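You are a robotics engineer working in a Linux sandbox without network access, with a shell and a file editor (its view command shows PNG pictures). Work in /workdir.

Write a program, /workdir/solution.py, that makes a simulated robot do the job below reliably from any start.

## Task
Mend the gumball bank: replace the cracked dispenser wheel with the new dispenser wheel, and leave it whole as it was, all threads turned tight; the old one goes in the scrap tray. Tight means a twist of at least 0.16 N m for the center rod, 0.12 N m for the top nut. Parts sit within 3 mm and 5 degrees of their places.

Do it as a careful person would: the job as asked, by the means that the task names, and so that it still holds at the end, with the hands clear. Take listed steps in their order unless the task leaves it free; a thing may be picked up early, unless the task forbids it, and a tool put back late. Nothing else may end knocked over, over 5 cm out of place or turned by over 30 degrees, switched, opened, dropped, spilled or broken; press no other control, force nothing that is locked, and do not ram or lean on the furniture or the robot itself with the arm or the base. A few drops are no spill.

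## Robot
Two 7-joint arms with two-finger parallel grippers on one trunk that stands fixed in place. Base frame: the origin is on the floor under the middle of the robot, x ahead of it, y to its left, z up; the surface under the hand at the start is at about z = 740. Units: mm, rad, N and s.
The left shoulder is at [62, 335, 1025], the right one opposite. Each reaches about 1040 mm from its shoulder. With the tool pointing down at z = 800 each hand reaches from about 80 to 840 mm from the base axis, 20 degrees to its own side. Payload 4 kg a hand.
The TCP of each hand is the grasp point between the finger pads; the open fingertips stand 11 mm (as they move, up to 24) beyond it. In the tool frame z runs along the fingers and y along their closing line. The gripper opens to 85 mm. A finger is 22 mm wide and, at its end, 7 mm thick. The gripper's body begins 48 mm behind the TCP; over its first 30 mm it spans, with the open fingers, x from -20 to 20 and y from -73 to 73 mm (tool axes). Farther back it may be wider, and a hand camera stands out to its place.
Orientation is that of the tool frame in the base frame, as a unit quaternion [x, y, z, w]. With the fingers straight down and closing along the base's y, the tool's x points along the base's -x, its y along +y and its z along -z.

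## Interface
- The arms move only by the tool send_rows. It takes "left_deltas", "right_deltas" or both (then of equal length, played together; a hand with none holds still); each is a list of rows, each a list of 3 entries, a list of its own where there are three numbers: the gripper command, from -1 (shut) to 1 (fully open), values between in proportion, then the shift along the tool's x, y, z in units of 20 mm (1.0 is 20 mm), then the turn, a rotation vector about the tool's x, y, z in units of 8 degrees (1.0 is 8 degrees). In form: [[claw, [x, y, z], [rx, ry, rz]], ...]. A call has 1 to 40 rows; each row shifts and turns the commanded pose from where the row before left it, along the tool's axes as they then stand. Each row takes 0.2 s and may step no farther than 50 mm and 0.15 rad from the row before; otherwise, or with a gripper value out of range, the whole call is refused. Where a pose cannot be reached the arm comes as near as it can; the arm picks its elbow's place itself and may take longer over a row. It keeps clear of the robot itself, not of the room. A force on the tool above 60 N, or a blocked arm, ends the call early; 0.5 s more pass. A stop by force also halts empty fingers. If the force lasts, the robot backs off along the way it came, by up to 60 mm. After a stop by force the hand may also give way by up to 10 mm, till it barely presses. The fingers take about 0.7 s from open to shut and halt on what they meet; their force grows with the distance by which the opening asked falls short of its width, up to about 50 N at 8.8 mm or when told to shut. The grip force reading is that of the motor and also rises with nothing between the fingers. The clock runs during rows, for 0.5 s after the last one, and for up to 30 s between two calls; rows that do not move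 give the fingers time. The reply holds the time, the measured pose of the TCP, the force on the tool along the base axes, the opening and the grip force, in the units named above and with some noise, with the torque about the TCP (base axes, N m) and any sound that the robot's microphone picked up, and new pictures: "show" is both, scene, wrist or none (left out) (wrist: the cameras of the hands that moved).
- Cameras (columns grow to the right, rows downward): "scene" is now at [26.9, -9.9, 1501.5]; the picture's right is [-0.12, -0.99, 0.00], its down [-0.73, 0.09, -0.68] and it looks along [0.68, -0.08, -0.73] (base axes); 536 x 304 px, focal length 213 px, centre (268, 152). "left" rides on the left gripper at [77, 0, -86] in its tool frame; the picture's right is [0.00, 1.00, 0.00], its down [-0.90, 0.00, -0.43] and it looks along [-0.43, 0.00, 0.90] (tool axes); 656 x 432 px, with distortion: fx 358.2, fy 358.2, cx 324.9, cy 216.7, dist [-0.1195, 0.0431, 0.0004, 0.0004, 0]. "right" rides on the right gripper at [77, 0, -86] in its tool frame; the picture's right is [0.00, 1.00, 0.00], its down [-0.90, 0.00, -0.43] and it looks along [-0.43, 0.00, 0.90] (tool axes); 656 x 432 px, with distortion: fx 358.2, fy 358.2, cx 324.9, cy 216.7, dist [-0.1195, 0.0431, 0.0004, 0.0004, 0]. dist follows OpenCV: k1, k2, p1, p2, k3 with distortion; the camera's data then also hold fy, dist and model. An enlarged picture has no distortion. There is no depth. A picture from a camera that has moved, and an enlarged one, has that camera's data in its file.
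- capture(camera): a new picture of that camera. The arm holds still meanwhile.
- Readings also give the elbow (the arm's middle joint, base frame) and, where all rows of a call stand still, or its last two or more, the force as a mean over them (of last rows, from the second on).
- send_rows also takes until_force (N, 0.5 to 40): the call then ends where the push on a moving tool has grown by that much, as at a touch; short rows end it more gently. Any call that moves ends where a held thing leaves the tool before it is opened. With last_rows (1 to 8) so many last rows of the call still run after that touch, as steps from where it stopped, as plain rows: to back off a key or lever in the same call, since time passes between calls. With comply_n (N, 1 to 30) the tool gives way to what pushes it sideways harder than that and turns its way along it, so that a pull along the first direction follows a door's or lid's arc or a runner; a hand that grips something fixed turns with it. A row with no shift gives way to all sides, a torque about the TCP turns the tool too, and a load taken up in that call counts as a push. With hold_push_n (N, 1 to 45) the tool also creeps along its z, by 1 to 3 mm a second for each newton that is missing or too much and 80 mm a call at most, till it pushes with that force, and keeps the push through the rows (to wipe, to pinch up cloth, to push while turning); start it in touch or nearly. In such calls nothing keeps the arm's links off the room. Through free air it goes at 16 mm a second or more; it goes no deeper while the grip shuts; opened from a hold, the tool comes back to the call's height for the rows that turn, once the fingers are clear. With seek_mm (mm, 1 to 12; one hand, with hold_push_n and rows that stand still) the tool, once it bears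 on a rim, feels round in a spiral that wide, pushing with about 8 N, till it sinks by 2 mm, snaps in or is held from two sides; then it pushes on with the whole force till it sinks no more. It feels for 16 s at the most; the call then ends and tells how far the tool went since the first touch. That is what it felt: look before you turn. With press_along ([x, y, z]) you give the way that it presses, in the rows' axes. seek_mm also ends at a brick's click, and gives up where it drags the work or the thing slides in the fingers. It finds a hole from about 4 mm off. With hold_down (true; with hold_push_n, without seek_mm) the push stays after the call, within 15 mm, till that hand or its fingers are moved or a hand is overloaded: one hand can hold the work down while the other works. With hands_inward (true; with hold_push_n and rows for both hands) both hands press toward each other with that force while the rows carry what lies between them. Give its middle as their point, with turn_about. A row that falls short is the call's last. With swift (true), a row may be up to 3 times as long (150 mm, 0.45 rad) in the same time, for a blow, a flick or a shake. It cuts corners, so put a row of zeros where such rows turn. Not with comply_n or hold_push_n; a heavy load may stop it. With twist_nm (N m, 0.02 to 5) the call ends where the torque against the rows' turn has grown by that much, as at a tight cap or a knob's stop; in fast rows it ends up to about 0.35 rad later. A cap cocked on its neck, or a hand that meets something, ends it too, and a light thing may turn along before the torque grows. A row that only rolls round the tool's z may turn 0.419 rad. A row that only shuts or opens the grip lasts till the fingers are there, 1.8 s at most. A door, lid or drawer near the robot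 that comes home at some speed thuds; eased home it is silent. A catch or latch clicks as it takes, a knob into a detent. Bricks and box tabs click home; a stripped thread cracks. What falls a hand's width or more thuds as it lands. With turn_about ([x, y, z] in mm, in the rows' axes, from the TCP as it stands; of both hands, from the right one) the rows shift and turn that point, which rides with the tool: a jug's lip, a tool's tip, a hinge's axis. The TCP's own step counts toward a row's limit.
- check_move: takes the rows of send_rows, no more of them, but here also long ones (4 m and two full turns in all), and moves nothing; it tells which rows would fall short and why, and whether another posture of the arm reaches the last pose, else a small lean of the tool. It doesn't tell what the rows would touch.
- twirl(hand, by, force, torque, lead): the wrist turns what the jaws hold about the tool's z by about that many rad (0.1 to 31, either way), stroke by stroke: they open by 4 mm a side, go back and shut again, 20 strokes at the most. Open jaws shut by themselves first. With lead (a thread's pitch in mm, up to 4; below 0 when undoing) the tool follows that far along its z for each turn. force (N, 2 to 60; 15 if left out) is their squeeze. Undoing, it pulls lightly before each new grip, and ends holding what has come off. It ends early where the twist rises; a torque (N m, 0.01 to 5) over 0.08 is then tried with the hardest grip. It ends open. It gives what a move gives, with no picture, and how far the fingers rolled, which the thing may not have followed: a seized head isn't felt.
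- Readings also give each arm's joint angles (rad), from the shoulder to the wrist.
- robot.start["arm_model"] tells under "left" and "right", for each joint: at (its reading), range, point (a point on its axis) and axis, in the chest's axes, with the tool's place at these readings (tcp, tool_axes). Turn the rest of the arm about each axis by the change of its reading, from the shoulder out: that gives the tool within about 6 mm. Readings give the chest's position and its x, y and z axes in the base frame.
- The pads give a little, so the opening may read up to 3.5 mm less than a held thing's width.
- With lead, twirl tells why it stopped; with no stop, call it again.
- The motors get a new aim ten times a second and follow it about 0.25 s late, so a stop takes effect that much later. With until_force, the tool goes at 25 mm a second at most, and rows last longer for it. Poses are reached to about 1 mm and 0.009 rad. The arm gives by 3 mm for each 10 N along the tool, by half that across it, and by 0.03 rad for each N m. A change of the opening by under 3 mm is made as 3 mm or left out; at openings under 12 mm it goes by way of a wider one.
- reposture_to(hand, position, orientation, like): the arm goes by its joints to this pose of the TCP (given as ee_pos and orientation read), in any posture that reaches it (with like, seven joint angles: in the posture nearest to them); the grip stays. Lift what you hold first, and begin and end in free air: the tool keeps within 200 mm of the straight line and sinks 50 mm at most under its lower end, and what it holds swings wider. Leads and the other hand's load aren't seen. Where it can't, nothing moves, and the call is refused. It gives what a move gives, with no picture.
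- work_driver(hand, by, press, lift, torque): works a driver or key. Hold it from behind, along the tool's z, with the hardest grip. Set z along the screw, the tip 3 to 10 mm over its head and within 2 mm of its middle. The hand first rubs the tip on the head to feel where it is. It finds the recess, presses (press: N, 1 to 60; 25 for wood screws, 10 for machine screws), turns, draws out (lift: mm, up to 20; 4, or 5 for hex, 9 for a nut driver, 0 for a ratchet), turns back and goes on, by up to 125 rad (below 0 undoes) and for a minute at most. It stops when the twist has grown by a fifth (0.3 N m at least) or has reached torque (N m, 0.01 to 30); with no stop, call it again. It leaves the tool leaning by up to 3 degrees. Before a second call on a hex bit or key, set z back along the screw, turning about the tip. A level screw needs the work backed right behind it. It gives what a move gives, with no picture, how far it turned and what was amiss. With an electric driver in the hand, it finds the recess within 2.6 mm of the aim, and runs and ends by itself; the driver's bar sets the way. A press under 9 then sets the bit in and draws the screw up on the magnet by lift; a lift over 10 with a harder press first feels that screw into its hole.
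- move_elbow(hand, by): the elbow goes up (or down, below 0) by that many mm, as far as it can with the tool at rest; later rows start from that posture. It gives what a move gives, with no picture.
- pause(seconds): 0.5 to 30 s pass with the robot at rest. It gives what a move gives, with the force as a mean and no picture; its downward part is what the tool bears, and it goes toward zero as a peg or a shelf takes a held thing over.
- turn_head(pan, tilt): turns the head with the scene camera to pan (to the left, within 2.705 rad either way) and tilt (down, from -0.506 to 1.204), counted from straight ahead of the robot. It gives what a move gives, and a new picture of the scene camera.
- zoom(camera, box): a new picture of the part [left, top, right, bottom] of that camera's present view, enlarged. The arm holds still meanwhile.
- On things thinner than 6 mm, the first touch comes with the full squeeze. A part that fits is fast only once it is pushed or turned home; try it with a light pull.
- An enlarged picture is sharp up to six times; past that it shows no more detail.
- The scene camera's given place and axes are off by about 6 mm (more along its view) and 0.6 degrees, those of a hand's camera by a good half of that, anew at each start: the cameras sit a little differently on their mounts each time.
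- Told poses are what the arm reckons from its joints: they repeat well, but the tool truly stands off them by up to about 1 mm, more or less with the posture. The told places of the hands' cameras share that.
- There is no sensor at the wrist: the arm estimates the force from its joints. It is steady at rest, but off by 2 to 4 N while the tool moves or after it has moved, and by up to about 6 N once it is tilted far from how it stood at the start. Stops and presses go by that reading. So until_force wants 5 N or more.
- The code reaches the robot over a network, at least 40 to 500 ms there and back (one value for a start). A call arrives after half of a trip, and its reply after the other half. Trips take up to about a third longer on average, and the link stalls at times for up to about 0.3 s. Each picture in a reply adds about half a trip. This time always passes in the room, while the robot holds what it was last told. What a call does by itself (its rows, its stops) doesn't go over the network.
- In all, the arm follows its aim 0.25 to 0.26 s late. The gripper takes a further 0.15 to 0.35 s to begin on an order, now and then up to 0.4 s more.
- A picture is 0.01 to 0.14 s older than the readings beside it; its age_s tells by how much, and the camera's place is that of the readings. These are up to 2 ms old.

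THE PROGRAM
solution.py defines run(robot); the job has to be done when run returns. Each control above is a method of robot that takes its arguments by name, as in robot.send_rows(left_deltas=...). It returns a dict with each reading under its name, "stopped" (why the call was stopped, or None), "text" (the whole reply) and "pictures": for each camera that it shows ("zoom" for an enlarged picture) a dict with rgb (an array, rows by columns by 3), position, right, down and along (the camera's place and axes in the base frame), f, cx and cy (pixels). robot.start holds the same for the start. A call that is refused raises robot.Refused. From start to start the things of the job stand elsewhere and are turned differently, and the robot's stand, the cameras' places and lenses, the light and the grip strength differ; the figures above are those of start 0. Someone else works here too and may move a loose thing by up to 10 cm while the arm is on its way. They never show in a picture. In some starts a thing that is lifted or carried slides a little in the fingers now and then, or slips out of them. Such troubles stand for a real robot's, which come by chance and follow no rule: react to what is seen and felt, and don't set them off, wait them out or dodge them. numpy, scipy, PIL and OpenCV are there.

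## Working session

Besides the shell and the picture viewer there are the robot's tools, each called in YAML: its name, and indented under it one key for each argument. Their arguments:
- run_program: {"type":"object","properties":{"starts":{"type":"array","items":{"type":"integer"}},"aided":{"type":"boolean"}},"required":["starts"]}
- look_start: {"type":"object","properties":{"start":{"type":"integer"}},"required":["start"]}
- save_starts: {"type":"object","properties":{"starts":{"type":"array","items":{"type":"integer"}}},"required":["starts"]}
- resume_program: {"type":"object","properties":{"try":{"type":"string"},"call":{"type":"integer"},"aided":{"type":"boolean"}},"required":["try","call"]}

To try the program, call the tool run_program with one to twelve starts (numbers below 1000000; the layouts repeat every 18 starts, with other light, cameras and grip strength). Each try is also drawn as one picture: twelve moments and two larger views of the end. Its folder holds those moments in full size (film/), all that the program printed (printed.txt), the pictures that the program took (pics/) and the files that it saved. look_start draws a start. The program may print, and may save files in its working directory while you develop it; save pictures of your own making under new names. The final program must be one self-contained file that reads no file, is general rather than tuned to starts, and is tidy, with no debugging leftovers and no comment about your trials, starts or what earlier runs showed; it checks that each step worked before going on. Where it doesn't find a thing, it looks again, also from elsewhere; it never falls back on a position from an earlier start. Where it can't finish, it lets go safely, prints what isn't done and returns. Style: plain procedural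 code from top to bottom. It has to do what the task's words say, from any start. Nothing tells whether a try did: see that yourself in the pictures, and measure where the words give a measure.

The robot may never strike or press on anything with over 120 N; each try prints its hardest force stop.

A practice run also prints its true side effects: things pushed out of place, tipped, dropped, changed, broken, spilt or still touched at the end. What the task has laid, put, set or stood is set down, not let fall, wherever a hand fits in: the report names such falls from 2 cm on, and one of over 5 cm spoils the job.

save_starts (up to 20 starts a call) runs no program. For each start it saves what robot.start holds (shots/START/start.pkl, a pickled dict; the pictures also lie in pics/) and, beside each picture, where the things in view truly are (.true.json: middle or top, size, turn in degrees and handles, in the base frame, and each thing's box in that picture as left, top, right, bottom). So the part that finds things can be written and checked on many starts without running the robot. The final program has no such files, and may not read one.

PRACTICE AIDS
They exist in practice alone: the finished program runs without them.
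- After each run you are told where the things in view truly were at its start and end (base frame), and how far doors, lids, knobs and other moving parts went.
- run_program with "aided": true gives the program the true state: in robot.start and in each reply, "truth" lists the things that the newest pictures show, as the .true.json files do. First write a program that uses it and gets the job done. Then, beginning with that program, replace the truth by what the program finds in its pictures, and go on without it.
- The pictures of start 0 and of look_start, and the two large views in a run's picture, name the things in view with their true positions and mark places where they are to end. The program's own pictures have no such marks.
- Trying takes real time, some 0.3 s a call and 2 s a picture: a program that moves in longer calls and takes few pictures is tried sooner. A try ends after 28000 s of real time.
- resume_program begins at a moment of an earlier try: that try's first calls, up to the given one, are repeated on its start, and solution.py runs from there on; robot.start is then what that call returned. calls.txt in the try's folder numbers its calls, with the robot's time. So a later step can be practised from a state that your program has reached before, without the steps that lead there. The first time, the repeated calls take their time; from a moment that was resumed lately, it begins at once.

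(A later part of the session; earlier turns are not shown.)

```bash
cd /workdir && cat src/e_job.py dev/hook.py dev/build.sh dev/vlib.py
```

```text
# ---------------------------------------------------------------- handling parts

def opening_for(name):
    return min(PARTS[name].width + 20, 85)


def grip_pose(name, pose, yaw):
    part = PARTS[name]
    return pointing_down(pose[0] + UP * (part.tips + fingertip(part.width)), yaw)


def grip_yaws(hand, name, pose):
    """The wrist's turns at which an upright part can be gripped, the most comfortable first."""
    yaws = np.arange(12) * np.pi / 6
    if name == 'star':
        yaws = yaw_of(pose) + np.pi / 4 + np.arange(4) * np.pi / 2
    yaws = [yaw for yaw in usable_yaw(hand, yaws) if abs(yaw - SIDE[hand] * 2.6) < 2.7]
    return sorted(yaws, key=lambda yaw: abs(yaw - SIDE[hand] * 1.6))


def roomiest(hand, poses, things):
    """The first of the poses that has room enough, or else the one with the most."""
    return max(poses, key=lambda pose: min(clearance(hand, pose, things), 25))


def hover(name, grip):
    """The pose over a grip from which the fingertips just clear the part."""
    return raised(grip, PARTS[name].height - PARTS[name].tips + 16)


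def close_on(hand, name, pose):
    """Shuts the fingers on a part that is at the pose, and checks that they hold it."""
    part, arm = PARTS[name], state.arms[hand]
    held = compose(invert(tool_pose(hand)), pose)
    set_opening(hand, part.width - 8.5)
    if not -4.5 < grip_width(hand) - part.width < 2.5:
        set_opening(hand, opening_for(name))
        raise Trouble(f'the fingers did not close on the {part.label}')
    arm.load = SimpleNamespace(name=name, pose=held, width=grip_width(hand))


def let_go(hand):
    load, state.arms[hand].load = state.arms[hand].load, None
    set_opening(hand, opening_for(load.name))


def reach_down(hand, grip):
    """Lowers the open fingers round a part, and backs off if they meet anything."""
    start = state.arms[hand].aim
    if feel_to(hand, raised(grip, start[0][2] - grip[0][2]), grip, force=12, step=5):
        move(hand, start)
        raise Trouble('the fingers met something on their way down')


def carrying(hand, pose):
    """The tool's pose that puts the held part at a pose."""
    return compose(pose, invert(state.arms[hand].load.pose))


def carrying_upright(hand, xy, z, yaw):
    """The tool's pose that has the held part upright with its foot there, the wrist turned by about yaw."""
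    held = state.arms[hand].load.pose
    return carrying(hand, upright(xy, z, yaw_of(compose(pointing_down(STILL, yaw), held))))


def foot_height(hand):
    return compose(tool_pose(hand), state.arms[hand].load.pose)[0][2]


def pick_up(hand, name):
    """Takes a loose part from the table, wherever it is now."""
    set_opening(hand, opening_for(name))
    for _ in range(6):
        pose = state.places[name]
        grip = roomiest(hand, [grip_pose(name, pose, yaw) for yaw in grip_yaws(hand, name, pose)], obstacles(name))
        travel(hand, hover(name, grip))
        seen = fit_part(look_at(hand, name, pose), name, pose, [3, 3, 0.3, 0.003, 0.003])
        if not seen:
            search_table(hand, name)
            continue
        state.places[name] = seen = upright(seen[0], pose[0][2], yaw_of(seen))
        if norm(seen[0] - pose[0]) < 5:
            break
    else:
        raise Trouble(f'the {PARTS[name].label} was not seen from close by')
    yaw = lean_and_yaw(hand, grip[1])[1]
    if name == 'star':
        yaw += wrap(yaw_of(seen) + np.pi / 4 - yaw, np.pi / 2)
    grip = within_reach(hand, grip_pose(name, seen, yaw))
    move(hand, raised(grip, state.arms[hand].aim[0][2] - grip[0][2]))
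    reach_down(hand, grip)
    close_on(hand, name, seen)
    del state.places[name]
    move(hand, raised(state.arms[hand].aim, 14), step=8)


def free_spot(hand, name, both_hands=False, avoid=()):
    """A place for a part on the table: near the bank, in easy reach, with room for the hand all round."""
    xy = (np.moveaxis(np.indices(MAP.shape), 0, -1) * MAP.step + MAP.corner)[::2, ::2].reshape(-1, 2)
    room = [state.room[cell(xy)] - 115, np.linalg.norm(xy - state.bank, axis=1) - 195,
            np.linalg.norm(xy - state.tray[0][:2], axis=1) - 175, state.bank[0] - 60 - xy[:, 0], xy[:, 0] - 290]
    for other in SIDE if both_hands else [hand]:
        room.append(640 - np.linalg.norm(xy - state.arms[other].shoulder[:2], axis=1))
    for other, pose in state.places.items():
        apart = 160 if 'globe' in (name, other) else 135 if 'rod' in (name, other) else 95
        room.append(np.linalg.norm(xy - pose[0][:2], axis=1) - apart)
    room += [np.linalg.norm(xy - place, axis=1) - 95 for place in avoid]
    wish = state.bank + [-60, SIDE[hand] * (-80 if both_hands else 90)]
    return xy[np.argmin(np.linalg.norm(xy - wish, axis=1) - 20 * np.minimum(np.min(room, 0), 0))]


def lower_onto(hand, xy, z, yaw):
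    """Lowers the held part upright until it bears; tells whether that was at the height z."""
    see_load(hand)
    move(hand, within_reach(hand, carrying_upright(hand, xy, max(z + 8, foot_height(hand) - 4), yaw)), step=8)
    for force in (6, 9):
        touched = feel_to(hand, within_reach(hand, carrying_upright(hand, xy, z - 6, yaw)), force=force, step=3)
        if foot_height(hand) < z + 2.5:
            return touched
    return False


def park(hand, both_hands=False):
    """Sets the held part down on a free place of the table."""
    name, tried = state.arms[hand].load.name, []
    for _ in range(3):
        spot = free_spot(hand, name, both_hands, tried)
        yaws = sorted(SIDE[hand] * np.arange(1, 10) * np.pi / 6, key=lambda yaw: abs(abs(yaw) - 1.6))
        target = roomiest(hand, [carrying_upright(hand, spot, state.table, yaw) for yaw in yaws], obstacles())
        travel(hand, raised(target, 16))
        if lower_onto(hand, spot, state.table, lean_and_yaw(hand, target[1])[1]):
            pose = compose(tool_pose(hand), state.arms[hand].load.pose)
            state.places[name] = pose = upright(pose[0], state.table, yaw_of(pose))
            let_go(hand)
            move(hand, hover(name, state.arms[hand].aim))
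            seen = fit_part(look_at(hand, name, pose), name, pose, [3, 3, 0.3, 0.003, 0.003])
            if seen:
                state.places[name] = upright(seen[0], state.table, yaw_of(seen))
            else:
                search_table(hand, name)
            return
        tried.append(spot)
        move(hand, raised(state.arms[hand].aim, 25))
    raise Trouble(f'no free place was found for the {PARTS[name].label}')


# ---------------------------------------------------------------- threads

STROKE = 4.5    # rad that the wrist turns in one grip


def regrip(hand, name, rise, way):
    """Opens, winds the wrist back and grips a threaded part anew, for a stroke: way 1 tightens, -1 undoes."""
    arm, part = state.arms[hand], PARTS[name]
    pose, yaw = raised(seat_pose(name), rise), SIDE[hand] * 2.6 + way * STROKE / 2
    arm.load, arm.opening = None, part.width + 11
    rows = [row(hand)] + roll_rows(hand, lean_and_yaw(hand, arm.aim[1])[1] - yaw)
    send(hand, rows + rows_through(hand, [grip_pose(name, pose, yaw)], 10, after_rows(arm.aim, rows)))
    close_on(hand, name, pose)


def comes_up(hand):
    """Pulls lightly; tells whether the held part follows."""
    before = tool_pose(hand)[0][2]
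    send(hand, [row(hand, [0, 0, -2.5])], free=False)
    if tool_pose(hand)[0][2] - before > 1.3:
        return True
    send(hand, [row(hand, [0, 0, 2.5])], free=False)
    return False


def unscrew(hand, name):
    """Undoes a threaded part stroke by stroke; ends holding it."""
    lead = STROKE / (2 * np.pi) * PITCH
    for stroke in range(24):
        regrip(hand, name, min(stroke * lead, THREAD), -1)
        send(hand, roll_rows(hand, -STROKE, -lead), free=False)
        if stroke > 4 and comes_up(hand):
            return
    let_go(hand)
    raise Trouble(f'the {PARTS[name].label} does not come off')


def start_thread(hand):
    """Turns the held part about the bank's axis under a light push; tells whether its thread has bitten."""
    arm = state.arms[hand]
    pose = compose(arm.aim, arm.load.pose)
    sweep = lean_and_yaw(hand, arm.aim[1])[1] - (SIDE[hand] * 2.6 - 2.65)
    poses = [carrying(hand, (pose[0], rot_z(-angle) @ pose[1])) for angle in np.linspace(0, sweep, 40)[1:]]
    send(hand, rows_through(hand, poses, 10), free=False, hold_push_n=5)
    return not comes_up(hand)


def tighten(hand, name):
    """Runs a started thread down and turns it tight."""
    part = PARTS[name]
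    lead, rise = STROKE / (2 * np.pi) * PITCH, THREAD - 0.6
    for _ in range(5):
        regrip(hand, name, rise, 1)
        send(hand, roll_rows(hand, STROKE, lead), free=False)
        rise -= lead
    regrip(hand, name, rise, 0)
    state.arms[hand].load = None
    for _ in range(5):
        stopped = note(state.robot.twirl(hand=hand, by=31, force=30, torque=TWIST[name], lead=PITCH))['stopped']
        forget_aim(hand)
        state.arms[hand].opening = grip_width(hand)
        if 'twist' in (stopped or ''):
            break
    set_opening(hand, opening_for(name))
    move(hand, raised(state.arms[hand].aim, stack_top() + 38 - tool_pose(hand)[0][2]))
    if 'twist' not in (stopped or '') or abs(touch_top(hand, part.seat + part.height)) > 1.2:
        raise Trouble(f'the {part.label} did not turn tight on its seat')


# ---------------------------------------------------------------- the job

def lift_off(hand, name):
    """Grips the top part of the bank, undoes it if it is threaded, and draws it up clear."""
    part, yaw = PARTS[name], SIDE[hand] * (3 * np.pi / 4 if name == 'star' else np.pi / 2)
    set_opening(hand, part.width + 14)
    hover_over_bank(hand, yaw)
    seen = see_on_bank(hand, name)
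    if not seen:
        raise Trouble(f'the {part.label} was not seen on the bank')
    state.yaws.setdefault(part.shape, yaw_of(seen))
    if name == 'star':
        yaw += wrap(yaw_of(seen) + np.pi / 4 - yaw, np.pi / 2)
    reach_down(hand, grip_pose(name, seen, yaw))
    if name in TWIST:
        unscrew(hand, name)
    else:
        close_on(hand, name, seen)
    state.stack.remove(name)
    start = state.arms[hand].aim
    rises = np.linspace(0, stack_top() + 12 - foot_height(hand), 7)[1:]
    move(hand, *[within_reach(hand, raised(start, rise)) for rise in rises], step=12)


def put_on(hand):
    """Lowers the held part over the post or the rod onto its seat, or onto the start of its thread."""
    name = state.arms[hand].load.name
    part, yaw = PARTS[name], SIDE[hand] * (2.6 if name in TWIST else np.pi / 2) + (2.65 if name in TWIST else 0)
    seat = state.table + part.seat + (THREAD if name in TWIST else 0)

    def over_axis(z):
        turn = yaw
        if part.period:
            lying = yaw_of(compose(pointing_down(STILL, yaw), state.arms[hand].load.pose))
            turn += wrap(state.yaws[part.shape] - lying, part.period)
        return within_reach(hand, carrying_upright(hand, state.bank, z, turn))

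    see_load(hand)
    travel(hand, over_axis(stack_top() + 14))
    for _ in range(2):
        see_load(hand)
        move(hand, over_axis(stack_top() + 4), step=8)
        feel_to(hand, *[over_axis(z) for z in np.linspace(stack_top() + 4, seat - 4, 8)[1:]], step=4)
        if foot_height(hand) > seat + 1.0:
            send(hand, [row(hand)] * 3, free=False, hold_push_n=8, seek_mm=4)
        if abs(foot_height(hand) - seat) < 1.6 and (name not in TWIST or start_thread(hand)):
            state.stack.append(name)
            return True
        move(hand, within_reach(hand, raised(state.arms[hand].aim, stack_top() + 14 - foot_height(hand))), step=10)
        travel(hand, over_axis(stack_top() + 14))
    return False


def take_off(hand, name):
    lift_off(hand, name)
    park(hand, both_hands=name == 'old')


def fit_in(hand, name):
    for _ in range(3):
        pick_up(hand, name)
        if put_on(hand):
            break
        park(hand)
        hover_over_bank(hand, SIDE[hand] * np.pi / 2)
    else:
        raise Trouble(f'the {PARTS[name].label} does not go onto its seat')
    if name in TWIST:
        tighten(hand, name)
    else:
        let_go(hand)
        move(hand, raised(state.arms[hand].aim, stack_top() + 38 - tool_pose(hand)[0][2]))
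    if not see_on_bank(hand, name):
        raise Trouble(f'the {PARTS[name].label} was not seen on its seat')
    measure_axis(hand)


def find_tray():
    """Finds the tray again with the head camera."""
    view = look('scene', state.tray[0], 200)
    for pose in candidates(view, 'tray', TRAY.colour, state.tray[0], 150):
        turns = [nudged(pose, [0, 0, 0, 0, 0, turn]) for turn in (0, np.pi / 2)]
        seen, share = max((refine(view, [('tray', 0)], turn, [4, 4, 0, 0, 0, 0.1]) for turn in turns),
                          key=lambda fit: fit[1])
        if convincing('tray', share):
            state.tray = seen
            return True
    return False


def scrap_old_wheel(worker):
    """Lays the cracked wheel in the tray, with whichever hand is nearer to the tray."""
    hand = min(SIDE, key=lambda side: norm((state.arms[side].shoulder - state.tray[0])[:2]))
    if hand != worker:
        rest(worker)
        place = calibrate(hand, [('wheel', 0)], state.places['old'], PARTS['old'].height + 10)
    pick_up(hand, 'old')
    yaw = SIDE[hand] * np.pi / 2
    for _ in range(4):
        place = state.tray[0][:2]
        travel(hand, carrying_upright(hand, place, state.table + 110, yaw))
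        if not find_tray():
            raise Trouble('the scrap tray was not found')
        if norm(state.tray[0][:2] - place) < 15:
            place = state.tray[0][:2]
            move(hand, within_reach(hand, carrying_upright(hand, place, state.table + TRAY.height + 10, yaw)))
            if lower_onto(hand, place, state.table + TRAY.floor, yaw):
                break
    else:
        raise Trouble('the cracked wheel could not be set down in the tray')
    let_go(hand)
    move(hand, within_reach(hand, raised(state.arms[hand].aim, 60)))
    if hand != worker:
        rest(hand)


def set_up(robot):
    start = robot.start
    state.__dict__.update(robot=robot, readings=dict(start), arms={}, table=740.0, bank=None, tray=None, places={},
                          yaws={}, clutter=[], stack=['old', *ABOVE_WHEEL], scene_correction=np.zeros(6))
    for hand in SIDE:
        model, camera = start['arm_model'][hand], make_view(start['pictures'][hand])
        shoulder, elbow, wrist = np.array(model['point'])[[1, 3, 5]]
        state.arms[hand] = SimpleNamespace(
            shoulder=start['chest position'] + shoulder @ np.array(start['chest axes']),
            length=norm(elbow - shoulder) + norm(wrist - elbow), hand_length=norm(model['tcp'] - wrist),
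            camera=camera, mount=compose(invert(tool_pose(hand)), camera.told), correction=np.zeros(6),
            aim=tool_pose(hand), moves=1, opening=85.0, load=None)


def run(robot):
    set_up(robot)
    survey()
    hand = min(SIDE, key=lambda side: norm(state.arms[side].shoulder[:2] - state.bank) + 40 * SIDE[side])
    find_bank(hand)
    for name in reversed(list(state.stack)):
        take_off(hand, name)
    scrap_old_wheel(hand)
    for name in ('new', *ABOVE_WHEEL):
        fit_in(hand, name)
    rest(hand)
    print('Done.')


# ======== development hook ========
import traceback, pickle, functools, time as _time
_LOG = open('log.txt', 'w'); _D = SimpleNamespace(depth=0, truth={}, calls=0, pic=None)
_NAMES = {'old': 'cracked dispenser wheel', 'new': 'new dispenser wheel', 'cone': 'baffle cone', 'star': 'stirrer star', 'rod': 'center rod', 'globe': 'clear globe', 'collar': 'neck collar', 'lid': 'domed lid', 'nut': 'top nut'}
def _log(*a):
    print(f"{_D.calls:4d} {getattr(state, 'readings', {}).get('t', 0):6.1f} " + '  ' * _D.depth + ' '.join(str(x) for x in a), file=_LOG, flush=True)
def _s(x):
    if isinstance(x, tuple) and len(x) == 2 and getattr(x[1], 'shape', None) == (3, 3):
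        z = x[1][:, 2] * np.sign(x[1][2, 2])
        return f'<{x[0][0]:.1f},{x[0][1]:.1f},{x[0][2]:.1f} y{np.degrees(yaw_of(x if x[1][2, 2] > 0 else (0, x[1] @ DOWN))):.1f} t{np.degrees(z[0]):.1f},{np.degrees(z[1]):.1f}{"v" if x[1][2, 2] < 0 else ""}>'
    if isinstance(x, SimpleNamespace): return '.'
    if isinstance(x, np.ndarray): return str(np.round(x, 2).tolist()) if x.size < 12 else '[..]'
    if isinstance(x, (list, tuple)): return '(' + ' '.join(_s(i) for i in x[:4]) + ')'
    if isinstance(x, float): return f'{x:.2f}'
    return str(x)
def _truth(name):
    t = _D.truth.get(_NAMES.get(name))
    return f"T{t['centre']} y{t['yaw']} t{t['tilt']} z{t['foot_top_z'][0]}" if t else ''
def _wrap(name, mode):
    f = globals().get(name)
    if f is None: return
    @functools.wraps(f)
    def g(*a, **k):
        if mode == 'block': _log('>', name, *map(_s, a[:3])); _D.depth += 1
        try: r = f(*a, **k)
        except BaseException as e:
            _log('!', name, type(e).__name__, e); raise
        finally:
            if mode == 'block': _D.depth -= 1
        if mode == 'block':
            if r is not None: _log('<', name, _s(r))
        elif name == 'refine':
            _log('refine', a[1][0][0], _s(r[0]), f'q={r[1]:.2f}', 'from', _s(a[2]), 'pic', getattr(a[0], 'pic', None))
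            v = a[0]; _FITS.append(dict(pic=getattr(v, 'pic', None), view={k: getattr(v, k) for k in ('told', 'pose', 'fingers', 'fx', 'fy', 'cx', 'cy', 'dist')}, args=a[1:], kw=k, out=r, truth=dict(_D.truth)))
        elif name == 'make_view': r.pic = _D.pic
        elif name == 'see_load':
            l = state.arms[a[0]].load; _log('load', l.name, r, _s((l.pose[0], DOWN @ l.pose[1])), _truth(l.name))
        elif name == 'fit_part': _log('fit', a[1], r is not None, _truth(a[1]))
        elif name == 'feel_to':
            l = state.arms[a[0]].load; _log('feel', r, _s(tool_pose(a[0])), 'foot %.1f' % foot_height(a[0]) if l else '', state.readings[a[0] + '_contact_force'])
        else: _log(name, *map(_s, a), '->', _s(r))
        return r
    globals()[name] = g
_FITS = []
for _n in 'survey find_bank calibrate search_bank search_table take_off lift_off fit_in pick_up park put_on unscrew tighten scrap_old_wheel start_thread touch_top find_tray stand_up recover mend'.split(): _wrap(_n, 'block')
for _n in 'refine make_view see_load fit_part feel_to comes_up free_spot candidates likeness_ close_on'.split(): _wrap(_n, 'line')
class _Robot:
    def __init__(s, r): s._r = r; s.start = r.start; s.Refused = r.Refused
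    def __getattr__(s, n):
        def call(**k):
            r = getattr(s._r, n)(**k); _D.calls += 1
            for t in r.get('truth', []) or []: _D.truth[t['name']] = t
            if r.get('pictures'): _D.pic = _D.calls
            extra = [l for l in r['text'].split('\n') if not l.startswith(('left_', 'right_', 'chest', 'head', 't:', 'truth'))]
            if n == 'twirl' or 'hold_push_n' in k or (r['stopped'] and 'as much as was asked' not in r['stopped']) or any('sound' in l.lower() or 'heard' in l.lower() for l in extra):
                h = k.get('hand') or ('left' if 'left_deltas' in k else 'right')
                _log('CALL', n, {x: y for x, y in k.items() if 'deltas' not in x}, r.get(h + '_ee_pos'), r.get(h + '_contact_force'), r.get(h + '_wrist_torque'), r.get(h + '_grip_width'), '|'.join(extra)[:330])
            return r
        return call
_run = run
def run(robot):
    try: _run(_Robot(robot))
    except Exception:
        _log(traceback.format_exc()); print(traceback.format_exc()[-400:])
    finally:
        pickle.dump(_FITS, open('fits.pkl', 'wb'))
        try: _log('END correction', {h: _s(a.correction * [1, 1, 1, 1e3, 1e3, 1e3]) for h, a in state.arms.items()}, 'table', state.table, 'bank', state.bank)
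        except Exception: pass
#!/bin/bash
cd /workdir; cat src/*.py > solution.py; [ "$1" = final ] || cat dev/hook.py $2 >> solution.py; python3 -m py_compile solution.py && python3 -m pyflakes solution.py 2>/dev/null | head; rm -rf __pycache__; wc -l solution.py
import pickle, sys, glob, os
from PIL import Image
_src = ''.join(open(f).read() for f in sorted(glob.glob('/workdir/src/*.py')))
exec(compile(_src, 'solution', 'exec'))
def load(f): return pickle.load(open(f, 'rb'))
def overlay(view, items, scale=1, others=(), turned=False):
    im = cv2.resize(view.rgb, None, fx=scale, fy=scale, interpolation=cv2.INTER_CUBIC).copy()
    for group, pose in items:
        P, T = visible_edges(view, group, pose, others, turned)
        if len(P) == 0: continue
        px, n = edge_pixels(view, P, T, pose)
        for u in px[in_picture(view, px, 0)]:
            cv2.circle(im, tuple(np.round(((u + 0.5) * scale - 0.5) * 16).astype(int).tolist()), 18, (255, 0, 255), -1, cv2.LINE_AA, 4)
    return im
def mont(ims, cols, out='/workdir/pics/m.png'):
    w = max(i.shape[1] for i in ims); h = max(i.shape[0] for i in ims)
    M = np.zeros((h * ((len(ims) + cols - 1) // cols), w * cols, 3), np.uint8)
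    for i, im in enumerate(ims): M[(i // cols) * h:(i // cols) * h + im.shape[0], (i % cols) * w:(i % cols) * w + im.shape[1]] = im
    Image.fromarray(M).save(out)
def label(im, s):
    cv2.putText(im, s, (4, 18), cv2.FONT_HERSHEY_SIMPLEX, 0.55, (0, 0, 0), 3); cv2.putText(im, s, (4, 18), cv2.FONT_HERSHEY_SIMPLEX, 0.55, (255, 255, 255), 1); return im
```

```bash
cd /workdir && ls runs/013_start0 runs/013_start0/film; tail -40 runs/013_start0/log.txt | cut -c1-200; cat truth.txt | head -40 | cut -c1-250
```

```text
runs/013_start0:
calls.txt
film
film.png
fits.pkl
log.txt
pics
printed.txt
solution.py

runs/013_start0/film:
00_0s.png
01_34s.png
02_59s.png
03_78s.png
04_101s.png
05_131s.png
06_172s.png
07_216s.png
08_275s.png
09_329s.png
10_411s.png
11_503s.png
 227  485.8     candidates . tray (-0.13 0.57 -0.63) [716.86, 228.61, 739.2] 150 -> (<720.1,231.9,739.2 y0.0 t0.0,0.0> <749.5,235.1,739.2 y10.0 t0.0,0.0> <749.5,195.9,739.2 y0.0 t0.0,0.0> <743.0,264.6
 227  485.8     refine tray <719.7,232.1,739.2 y1.9 t0.0,0.0> q=0.79 from <720.1,231.9,739.2 y0.0 t0.0,0.0> pic 227
 227  485.8     refine tray <720.5,233.1,739.2 y86.4 t0.0,0.0> q=0.74 from <720.1,231.9,739.2 y90.0 t0.0,0.0> pic 227
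 227  485.8   < find_tray True
 229  488.3   refine wheel <719.5,233.0,779.1 y-120.0 t0.2,-0.2> q=0.91 from <719.3,233.3,779.3 y-119.8 t-0.1,0.1> pic 229
 229  488.3   fit old True T[720.0, 233.0, 790.0] y-150.0 t0 z780.0
 229  488.3   load old True <-0.8,-0.3,33.6 y149.9 t-0.2,-0.3> T[720.0, 233.0, 790.0] y-150.0 t0 z780.0
 231  491.2   feel True <719.2,230.6,802.2 y90.1 t-0.2,-0.0v> foot 768.6 [0.5, -0.1, 3.3]
 232  492.6   feel True <719.4,230.9,802.2 y90.0 t-0.2,-0.0v> foot 768.6 [0.4, -0.4, 1.9]
 233  494.2   > find_tray
 234  494.2     candidates . tray (-0.13 0.57 -0.63) [719.68, 232.07, 739.2] 150 -> (<719.7,232.1,739.2 y0.0 t0.0,0.0> <749.1,235.3,739.2 y10.0 t0.0,0.0> <719.7,199.3,739.2 y0.0 t0.0,0.0>)
 234  494.2     refine tray <718.7,232.0,739.2 y1.9 t0.0,0.0> q=0.80 from <719.7,232.1,739.2 y0.0 t0.0,0.0> pic 234
 234  494.2     refine tray <719.6,233.1,739.2 y87.3 t0.0,0.0> q=0.71 from <719.7,232.1,739.2 y90.0 t0.0,0.0> pic 234
 234  494.2   < find_tray True
 236  496.8   refine wheel <718.0,231.3,778.6 y-125.1 t0.6,1.3> q=0.88 from <718.2,231.9,778.6 y-126.0 t0.1,0.4> pic 236
 236  496.8   fit old True T[718.0, 231.0, 790.0] y-155.0 t2 z778.0
 236  496.8   load old True <-0.2,-0.2,33.6 y144.8 t0.8,-0.8> T[718.0, 231.0, 790.0] y-155.0 t2 z778.0
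 238  499.7   feel True <717.7,231.5,802.8 y89.6 t-0.8,-0.6v> foot 769.3 [-1.1, 0.9, 1.9]
 239  501.1   feel True <719.1,231.4,802.2 y89.7 t-0.8,-0.8v> foot 768.7 [1.6, 0.4, 2.1]
 240  502.9   > find_tray
 241  502.9     candidates . tray (-0.13 0.57 -0.63) [718.75, 232.02, 739.2] 150 -> (<748.2,232.0,739.2 y10.0 t0.0,0.0> <718.7,232.0,739.2 y0.0 t0.0,0.0> <744.9,268.0,739.2 y10.0 t0.0,0.0>)
 241  502.9     refine tray <749.3,234.0,739.2 y7.9 t0.0,0.0> q=0.78 from <748.2,232.0,739.2 y10.0 t0.0,0.0> pic 241
 241  502.9     refine tray <744.5,229.9,739.2 y97.0 t0.0,0.0> q=0.73 from <748.2,232.0,739.2 y100.0 t0.0,0.0> pic 241
 241  502.9   < find_tray True
 241  502.9   ! scrap_old_wheel Trouble the cracked wheel could not be set down in the tray
 241  502.9 Traceback (most recent call last):
  File "solution.py", line 1331, in run
    try: _run(_Robot(robot))
         ~~~~^^^^^^^^^^^^^^^
  File "solution.py", line 1263, in run
    scrap_old_wheel(hand)
    ~~~~~~~~~~~~~~~^^^^^^
  File "solution.py", line 1294, in g
    try: r = f(*a, **k)
             ~^^^^^^^^^
  File "solution.py", line 1235, in scrap_old_wheel
    raise Trouble('the cracked wheel could not be set down in the tray')
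<run_path>.Trouble: the cracked wheel could not be set down in the tray

 241  502.9 END correction {'left': '[0.66, 1.92, -1.67, -1.55, 7.57, -6.95]', 'right': '[2.16, -0.91, -2.23, -6.07, -4.24, -3.36]'} table 739.2 bank [ 625.44532224 -101.02330572]
== 0 [451.1, 85.3, 1079.4] [340.9, -159.5, 1202.1] [-0.119, 0.824] [-0.0, 0.2, 1024.9] [  26.9   -9.9 1501.5]
    new dispenser wheel [608.0, -255.0, 750.0] [77.0, 77.0, 20.0] -27.0 [740.0, 760.0]
    baffle cone [625.0, -100.0, 849.0] [52.0, 52.0, 15.0] -90.0 [842.0, 857.0]
    stirrer star [625.0, -100.0, 863.0] [54.0, 54.0, 12.0] -90.0 [857.0, 868.0]
    clear globe [625.0, -100.0, 884.0] [106.0, 103.0, 102.0] -90.0 [833.0, 935.0]
    neck collar [625.0, -100.0, 937.0] [55.0, 55.0, 16.0] -90.0 [929.0, 945.0]
    domed lid [625.0, -100.0, 949.0] [53.0, 53.0, 20.0] -90.0 [939.0, 959.0]
    center rod [625.0, -100.0, 918.0] [26.0, 26.0, 98.0] -90.0 [870.0, 967.0]
    top nut [625.0, -100.0, 967.0] [26.0, 26.0, 17.0] -90.0 [959.0, 976.0]
    cracked dispenser wheel [625.0, -100.0, 832.0] [77.0, 77.0, 20.0] -90.0 [822.0, 842.0]
    scrap [745.0, 245.0, 744.0] [134.0, 124.0] -84.0 None
    gumball bank stand [624.0, -100.0, 810.0] [150.0, 151.0, 140.0] -90.0 [740.0, 880.0]
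== 1 [431.5, 159.8, 1116.5] [414.7, -198.2, 1146.6] [-0.033, 0.915] [0.1, -0.1, 1024.9] [  22.3   -2.5 1494.1]
    new dispenser wheel [586.0, -240.0, 750.0] [77.0, 77.0, 20.0] -37.0 [740.0, 760.0]
    baffle cone [575.0, 0.0, 849.0] [52.0, 52.0, 15.0] -90.0 [842.0, 857.0]
    stirrer star [575.0, 0.0, 863.0] [54.0, 54.0, 12.0] -90.0 [857.0, 868.0]
    clear globe [575.0, 0.0, 884.0] [106.0, 103.0, 102.0] -90.0 [833.0, 935.0]
    neck collar [575.0, 0.0, 937.0] [55.0, 55.0, 16.0] -90.0 [929.0, 945.0]
    domed lid [575.0, 0.0, 949.0] [53.0, 53.0, 20.0] -90.0 [939.0, 959.0]
    center rod [575.0, 0.0, 918.0] [26.0, 26.0, 98.0] -90.0 [870.0, 967.0]
    top nut [575.0, 0.0, 967.0] [26.0, 26.0, 17.0] -90.0 [959.0, 976.0]
    cracked dispenser wheel [575.0, 0.0, 832.0] [77.0, 77.0, 20.0] -90.0 [822.0, 842.0]
    scrap [539.0, 226.0, 744.0] [134.0, 124.0] -119.0 None
    scrap tray [539.0, 226.0, 755.0] [140.0, 130.0, 30.0] -119.0 [740.0, 770.0]
    gumball bank stand [574.0, 0.0, 810.0] [150.0, 151.0, 140.0] -90.0 [740.0, 880.0]
== 2 [427.0, 170.9, 1103.7] [346.5, -144.7, 1207.0] [0.012, 0.817] [-0.2, 0.1, 1024.8] [2.780e+01 1.000e+00 1.502e+03]
    new dispenser wheel [657.0, -210.0, 750.0] [77.0, 77.0, 20.0] 171.0 [740.0, 760.0]
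    baffle cone [625.0, 0.0, 849.0] [52.0, 52.0, 15.0] -90.0 [842.0, 857.0]
    stirrer star [625.0, 0.0, 863.0] [54.0, 54.0, 12.0] -90.0 [857.0, 868.0]
    clear globe [625.0, 0.0, 884.0] [106.0, 103.0, 102.0] -90.0 [833.0, 935.0]
    neck collar [625.0, 0.0, 937.0] [55.0, 55.0, 16.0] -90.0 [929.0, 945.0]
    domed lid [625.0, 0.0, 949.0] [53.0, 53.0, 20.0] -90.0 [939.0, 959.0]
    center rod [625.0, 0.0, 918.0] [26.0, 26.0, 98.0] -90.0 [870.0, 967.0]
    top nut [625.0, 0.0, 967.0] [26.0, 26.0, 17.0] -90.0 [959.0, 976.0]
    cracked dispenser wheel [625.0, 0.0, 832.0] [77.0, 77.0, 20.0] -90.0 [822.0, 842.0]
    scrap [800.0, 286.0, 744.0] [134.0, 124.0] -101.0 None
    gumball bank stand [624.0, 0.0, 810.0] [150.0, 151.0, 140.0] -90.0 [740.0, 880.0]
== 3 [453.2, 77.7, 1079.2] [386.9, -248.5, 1176.1] [-0.206, 0.894] [-0.0, -0.2, 1024.8] [  21.8  -16.3 1495.8]
    new dispenser wheel [480.0, -462.0, 750.0] [77.0, 77.0, 20.0] -133.0 [740.0, 760.0]
    baffle cone [575.0, -150.0, 849.0] [52.0, 52.0, 15.0] -90.0 [842.0, 857.0]
```

View /workdir/start0/pics/000_scene.png

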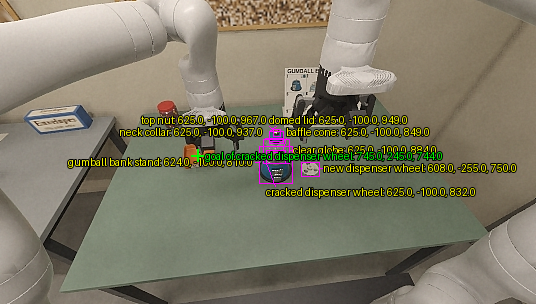

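```bash
cd /workdir && ls runs/013_start0/pics | grep -v json | tr '\n' ' ' ; python3 dev/mont.py pics/m.png 2 runs/013_start0/pics/003_*.png runs/013_start0/pics/004_*.png runs/013_start0/pics/227_*.png runs/013_start0/pics/229_*.png; cat dev/mont.py
```

```text
000_left.png 000_right.png 000_scene.png 004_scene.png 005_zoom.png 008_zoom.png 010_zoom.png 012_zoom.png 015_zoom.png 017_zoom.png 020_zoom.png 022_zoom.png 033_zoom.png 034_zoom.png 087_zoom.png 092_zoom.png 096_zoom.png 097_zoom.png 103_zoom.png 108_zoom.png 112_zoom.png 113_zoom.png 119_zoom.png 124_zoom.png 127_zoom.png 128_zoom.png 134_zoom.png 140_zoom.png 143_zoom.png 144_zoom.png 189_zoom.png 194_zoom.png 197_zoom.png 198_zoom.png 204_zoom.png 209_zoom.png 212_zoom.png 213_zoom.png 219_zoom.png 224_zoom.png 227_zoom.png 228_zoom.png 234_zoom.png 239_zoom.png 242_zoom.png 244_zoom.png 246_zoom.png 249_zoom.png 251_zoom.png 253_zoom.png 255_zoom.png 258_zoom.png 265_zoom.png 267_zoom.png 269_zoom.png 274_zoom.png 276_zoom.png 281_zoom.png import sys
from PIL import Image
out, cols = sys.argv[1], int(sys.argv[2]); fs = sys.argv[3:]
rot = 0
if fs[0] == '-r': rot = 180; fs = fs[1:]
ims = [Image.open(f).convert('RGB').rotate(rot) for f in fs]
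w = max(i.size[0] for i in ims); h = max(i.size[1] for i in ims)
M = Image.new('RGB', (w*cols, h*((len(ims)+cols-1)//cols)))
for i, im in enumerate(ims): M.paste(im, ((i % cols)*w, (i//cols)*h))
M.save(out)Traceback (most recent call last):
  File "/workdir/dev/mont.py", line 6, in <module>
    ims = [Image.open(f).convert('RGB').rotate(rot) for f in fs]
           ~~~~~~~~~~^^^
    fp = builtins.open(filename, "rb")
FileNotFoundError: [Errno 2] No such file or directory: 'runs/013_start0/pics/003_*.png'
```

```bash
cd /workdir && python3 dev/mont.py pics/m.png 2 runs/013_start0/pics/004_*.png runs/013_start0/pics/005_*.png runs/013_start0/pics/269_*.png runs/013_start0/pics/267_*.png; ls runs/013_start0/pics | tail -12; tail -5 runs/013_start0/calls.txt | cut -c1-200
```

```text
265_zoom.json
265_zoom.png
267_zoom.json
267_zoom.png
269_zoom.json
269_zoom.png
274_zoom.json
274_zoom.png
276_zoom.json
276_zoom.png
281_zoom.json
281_zoom.png
237 498.1 s send_rows
238 499.7 s send_rows
239 501.1 s send_rows
240 502.9 s send_rows
241 503.0 s zoom
```

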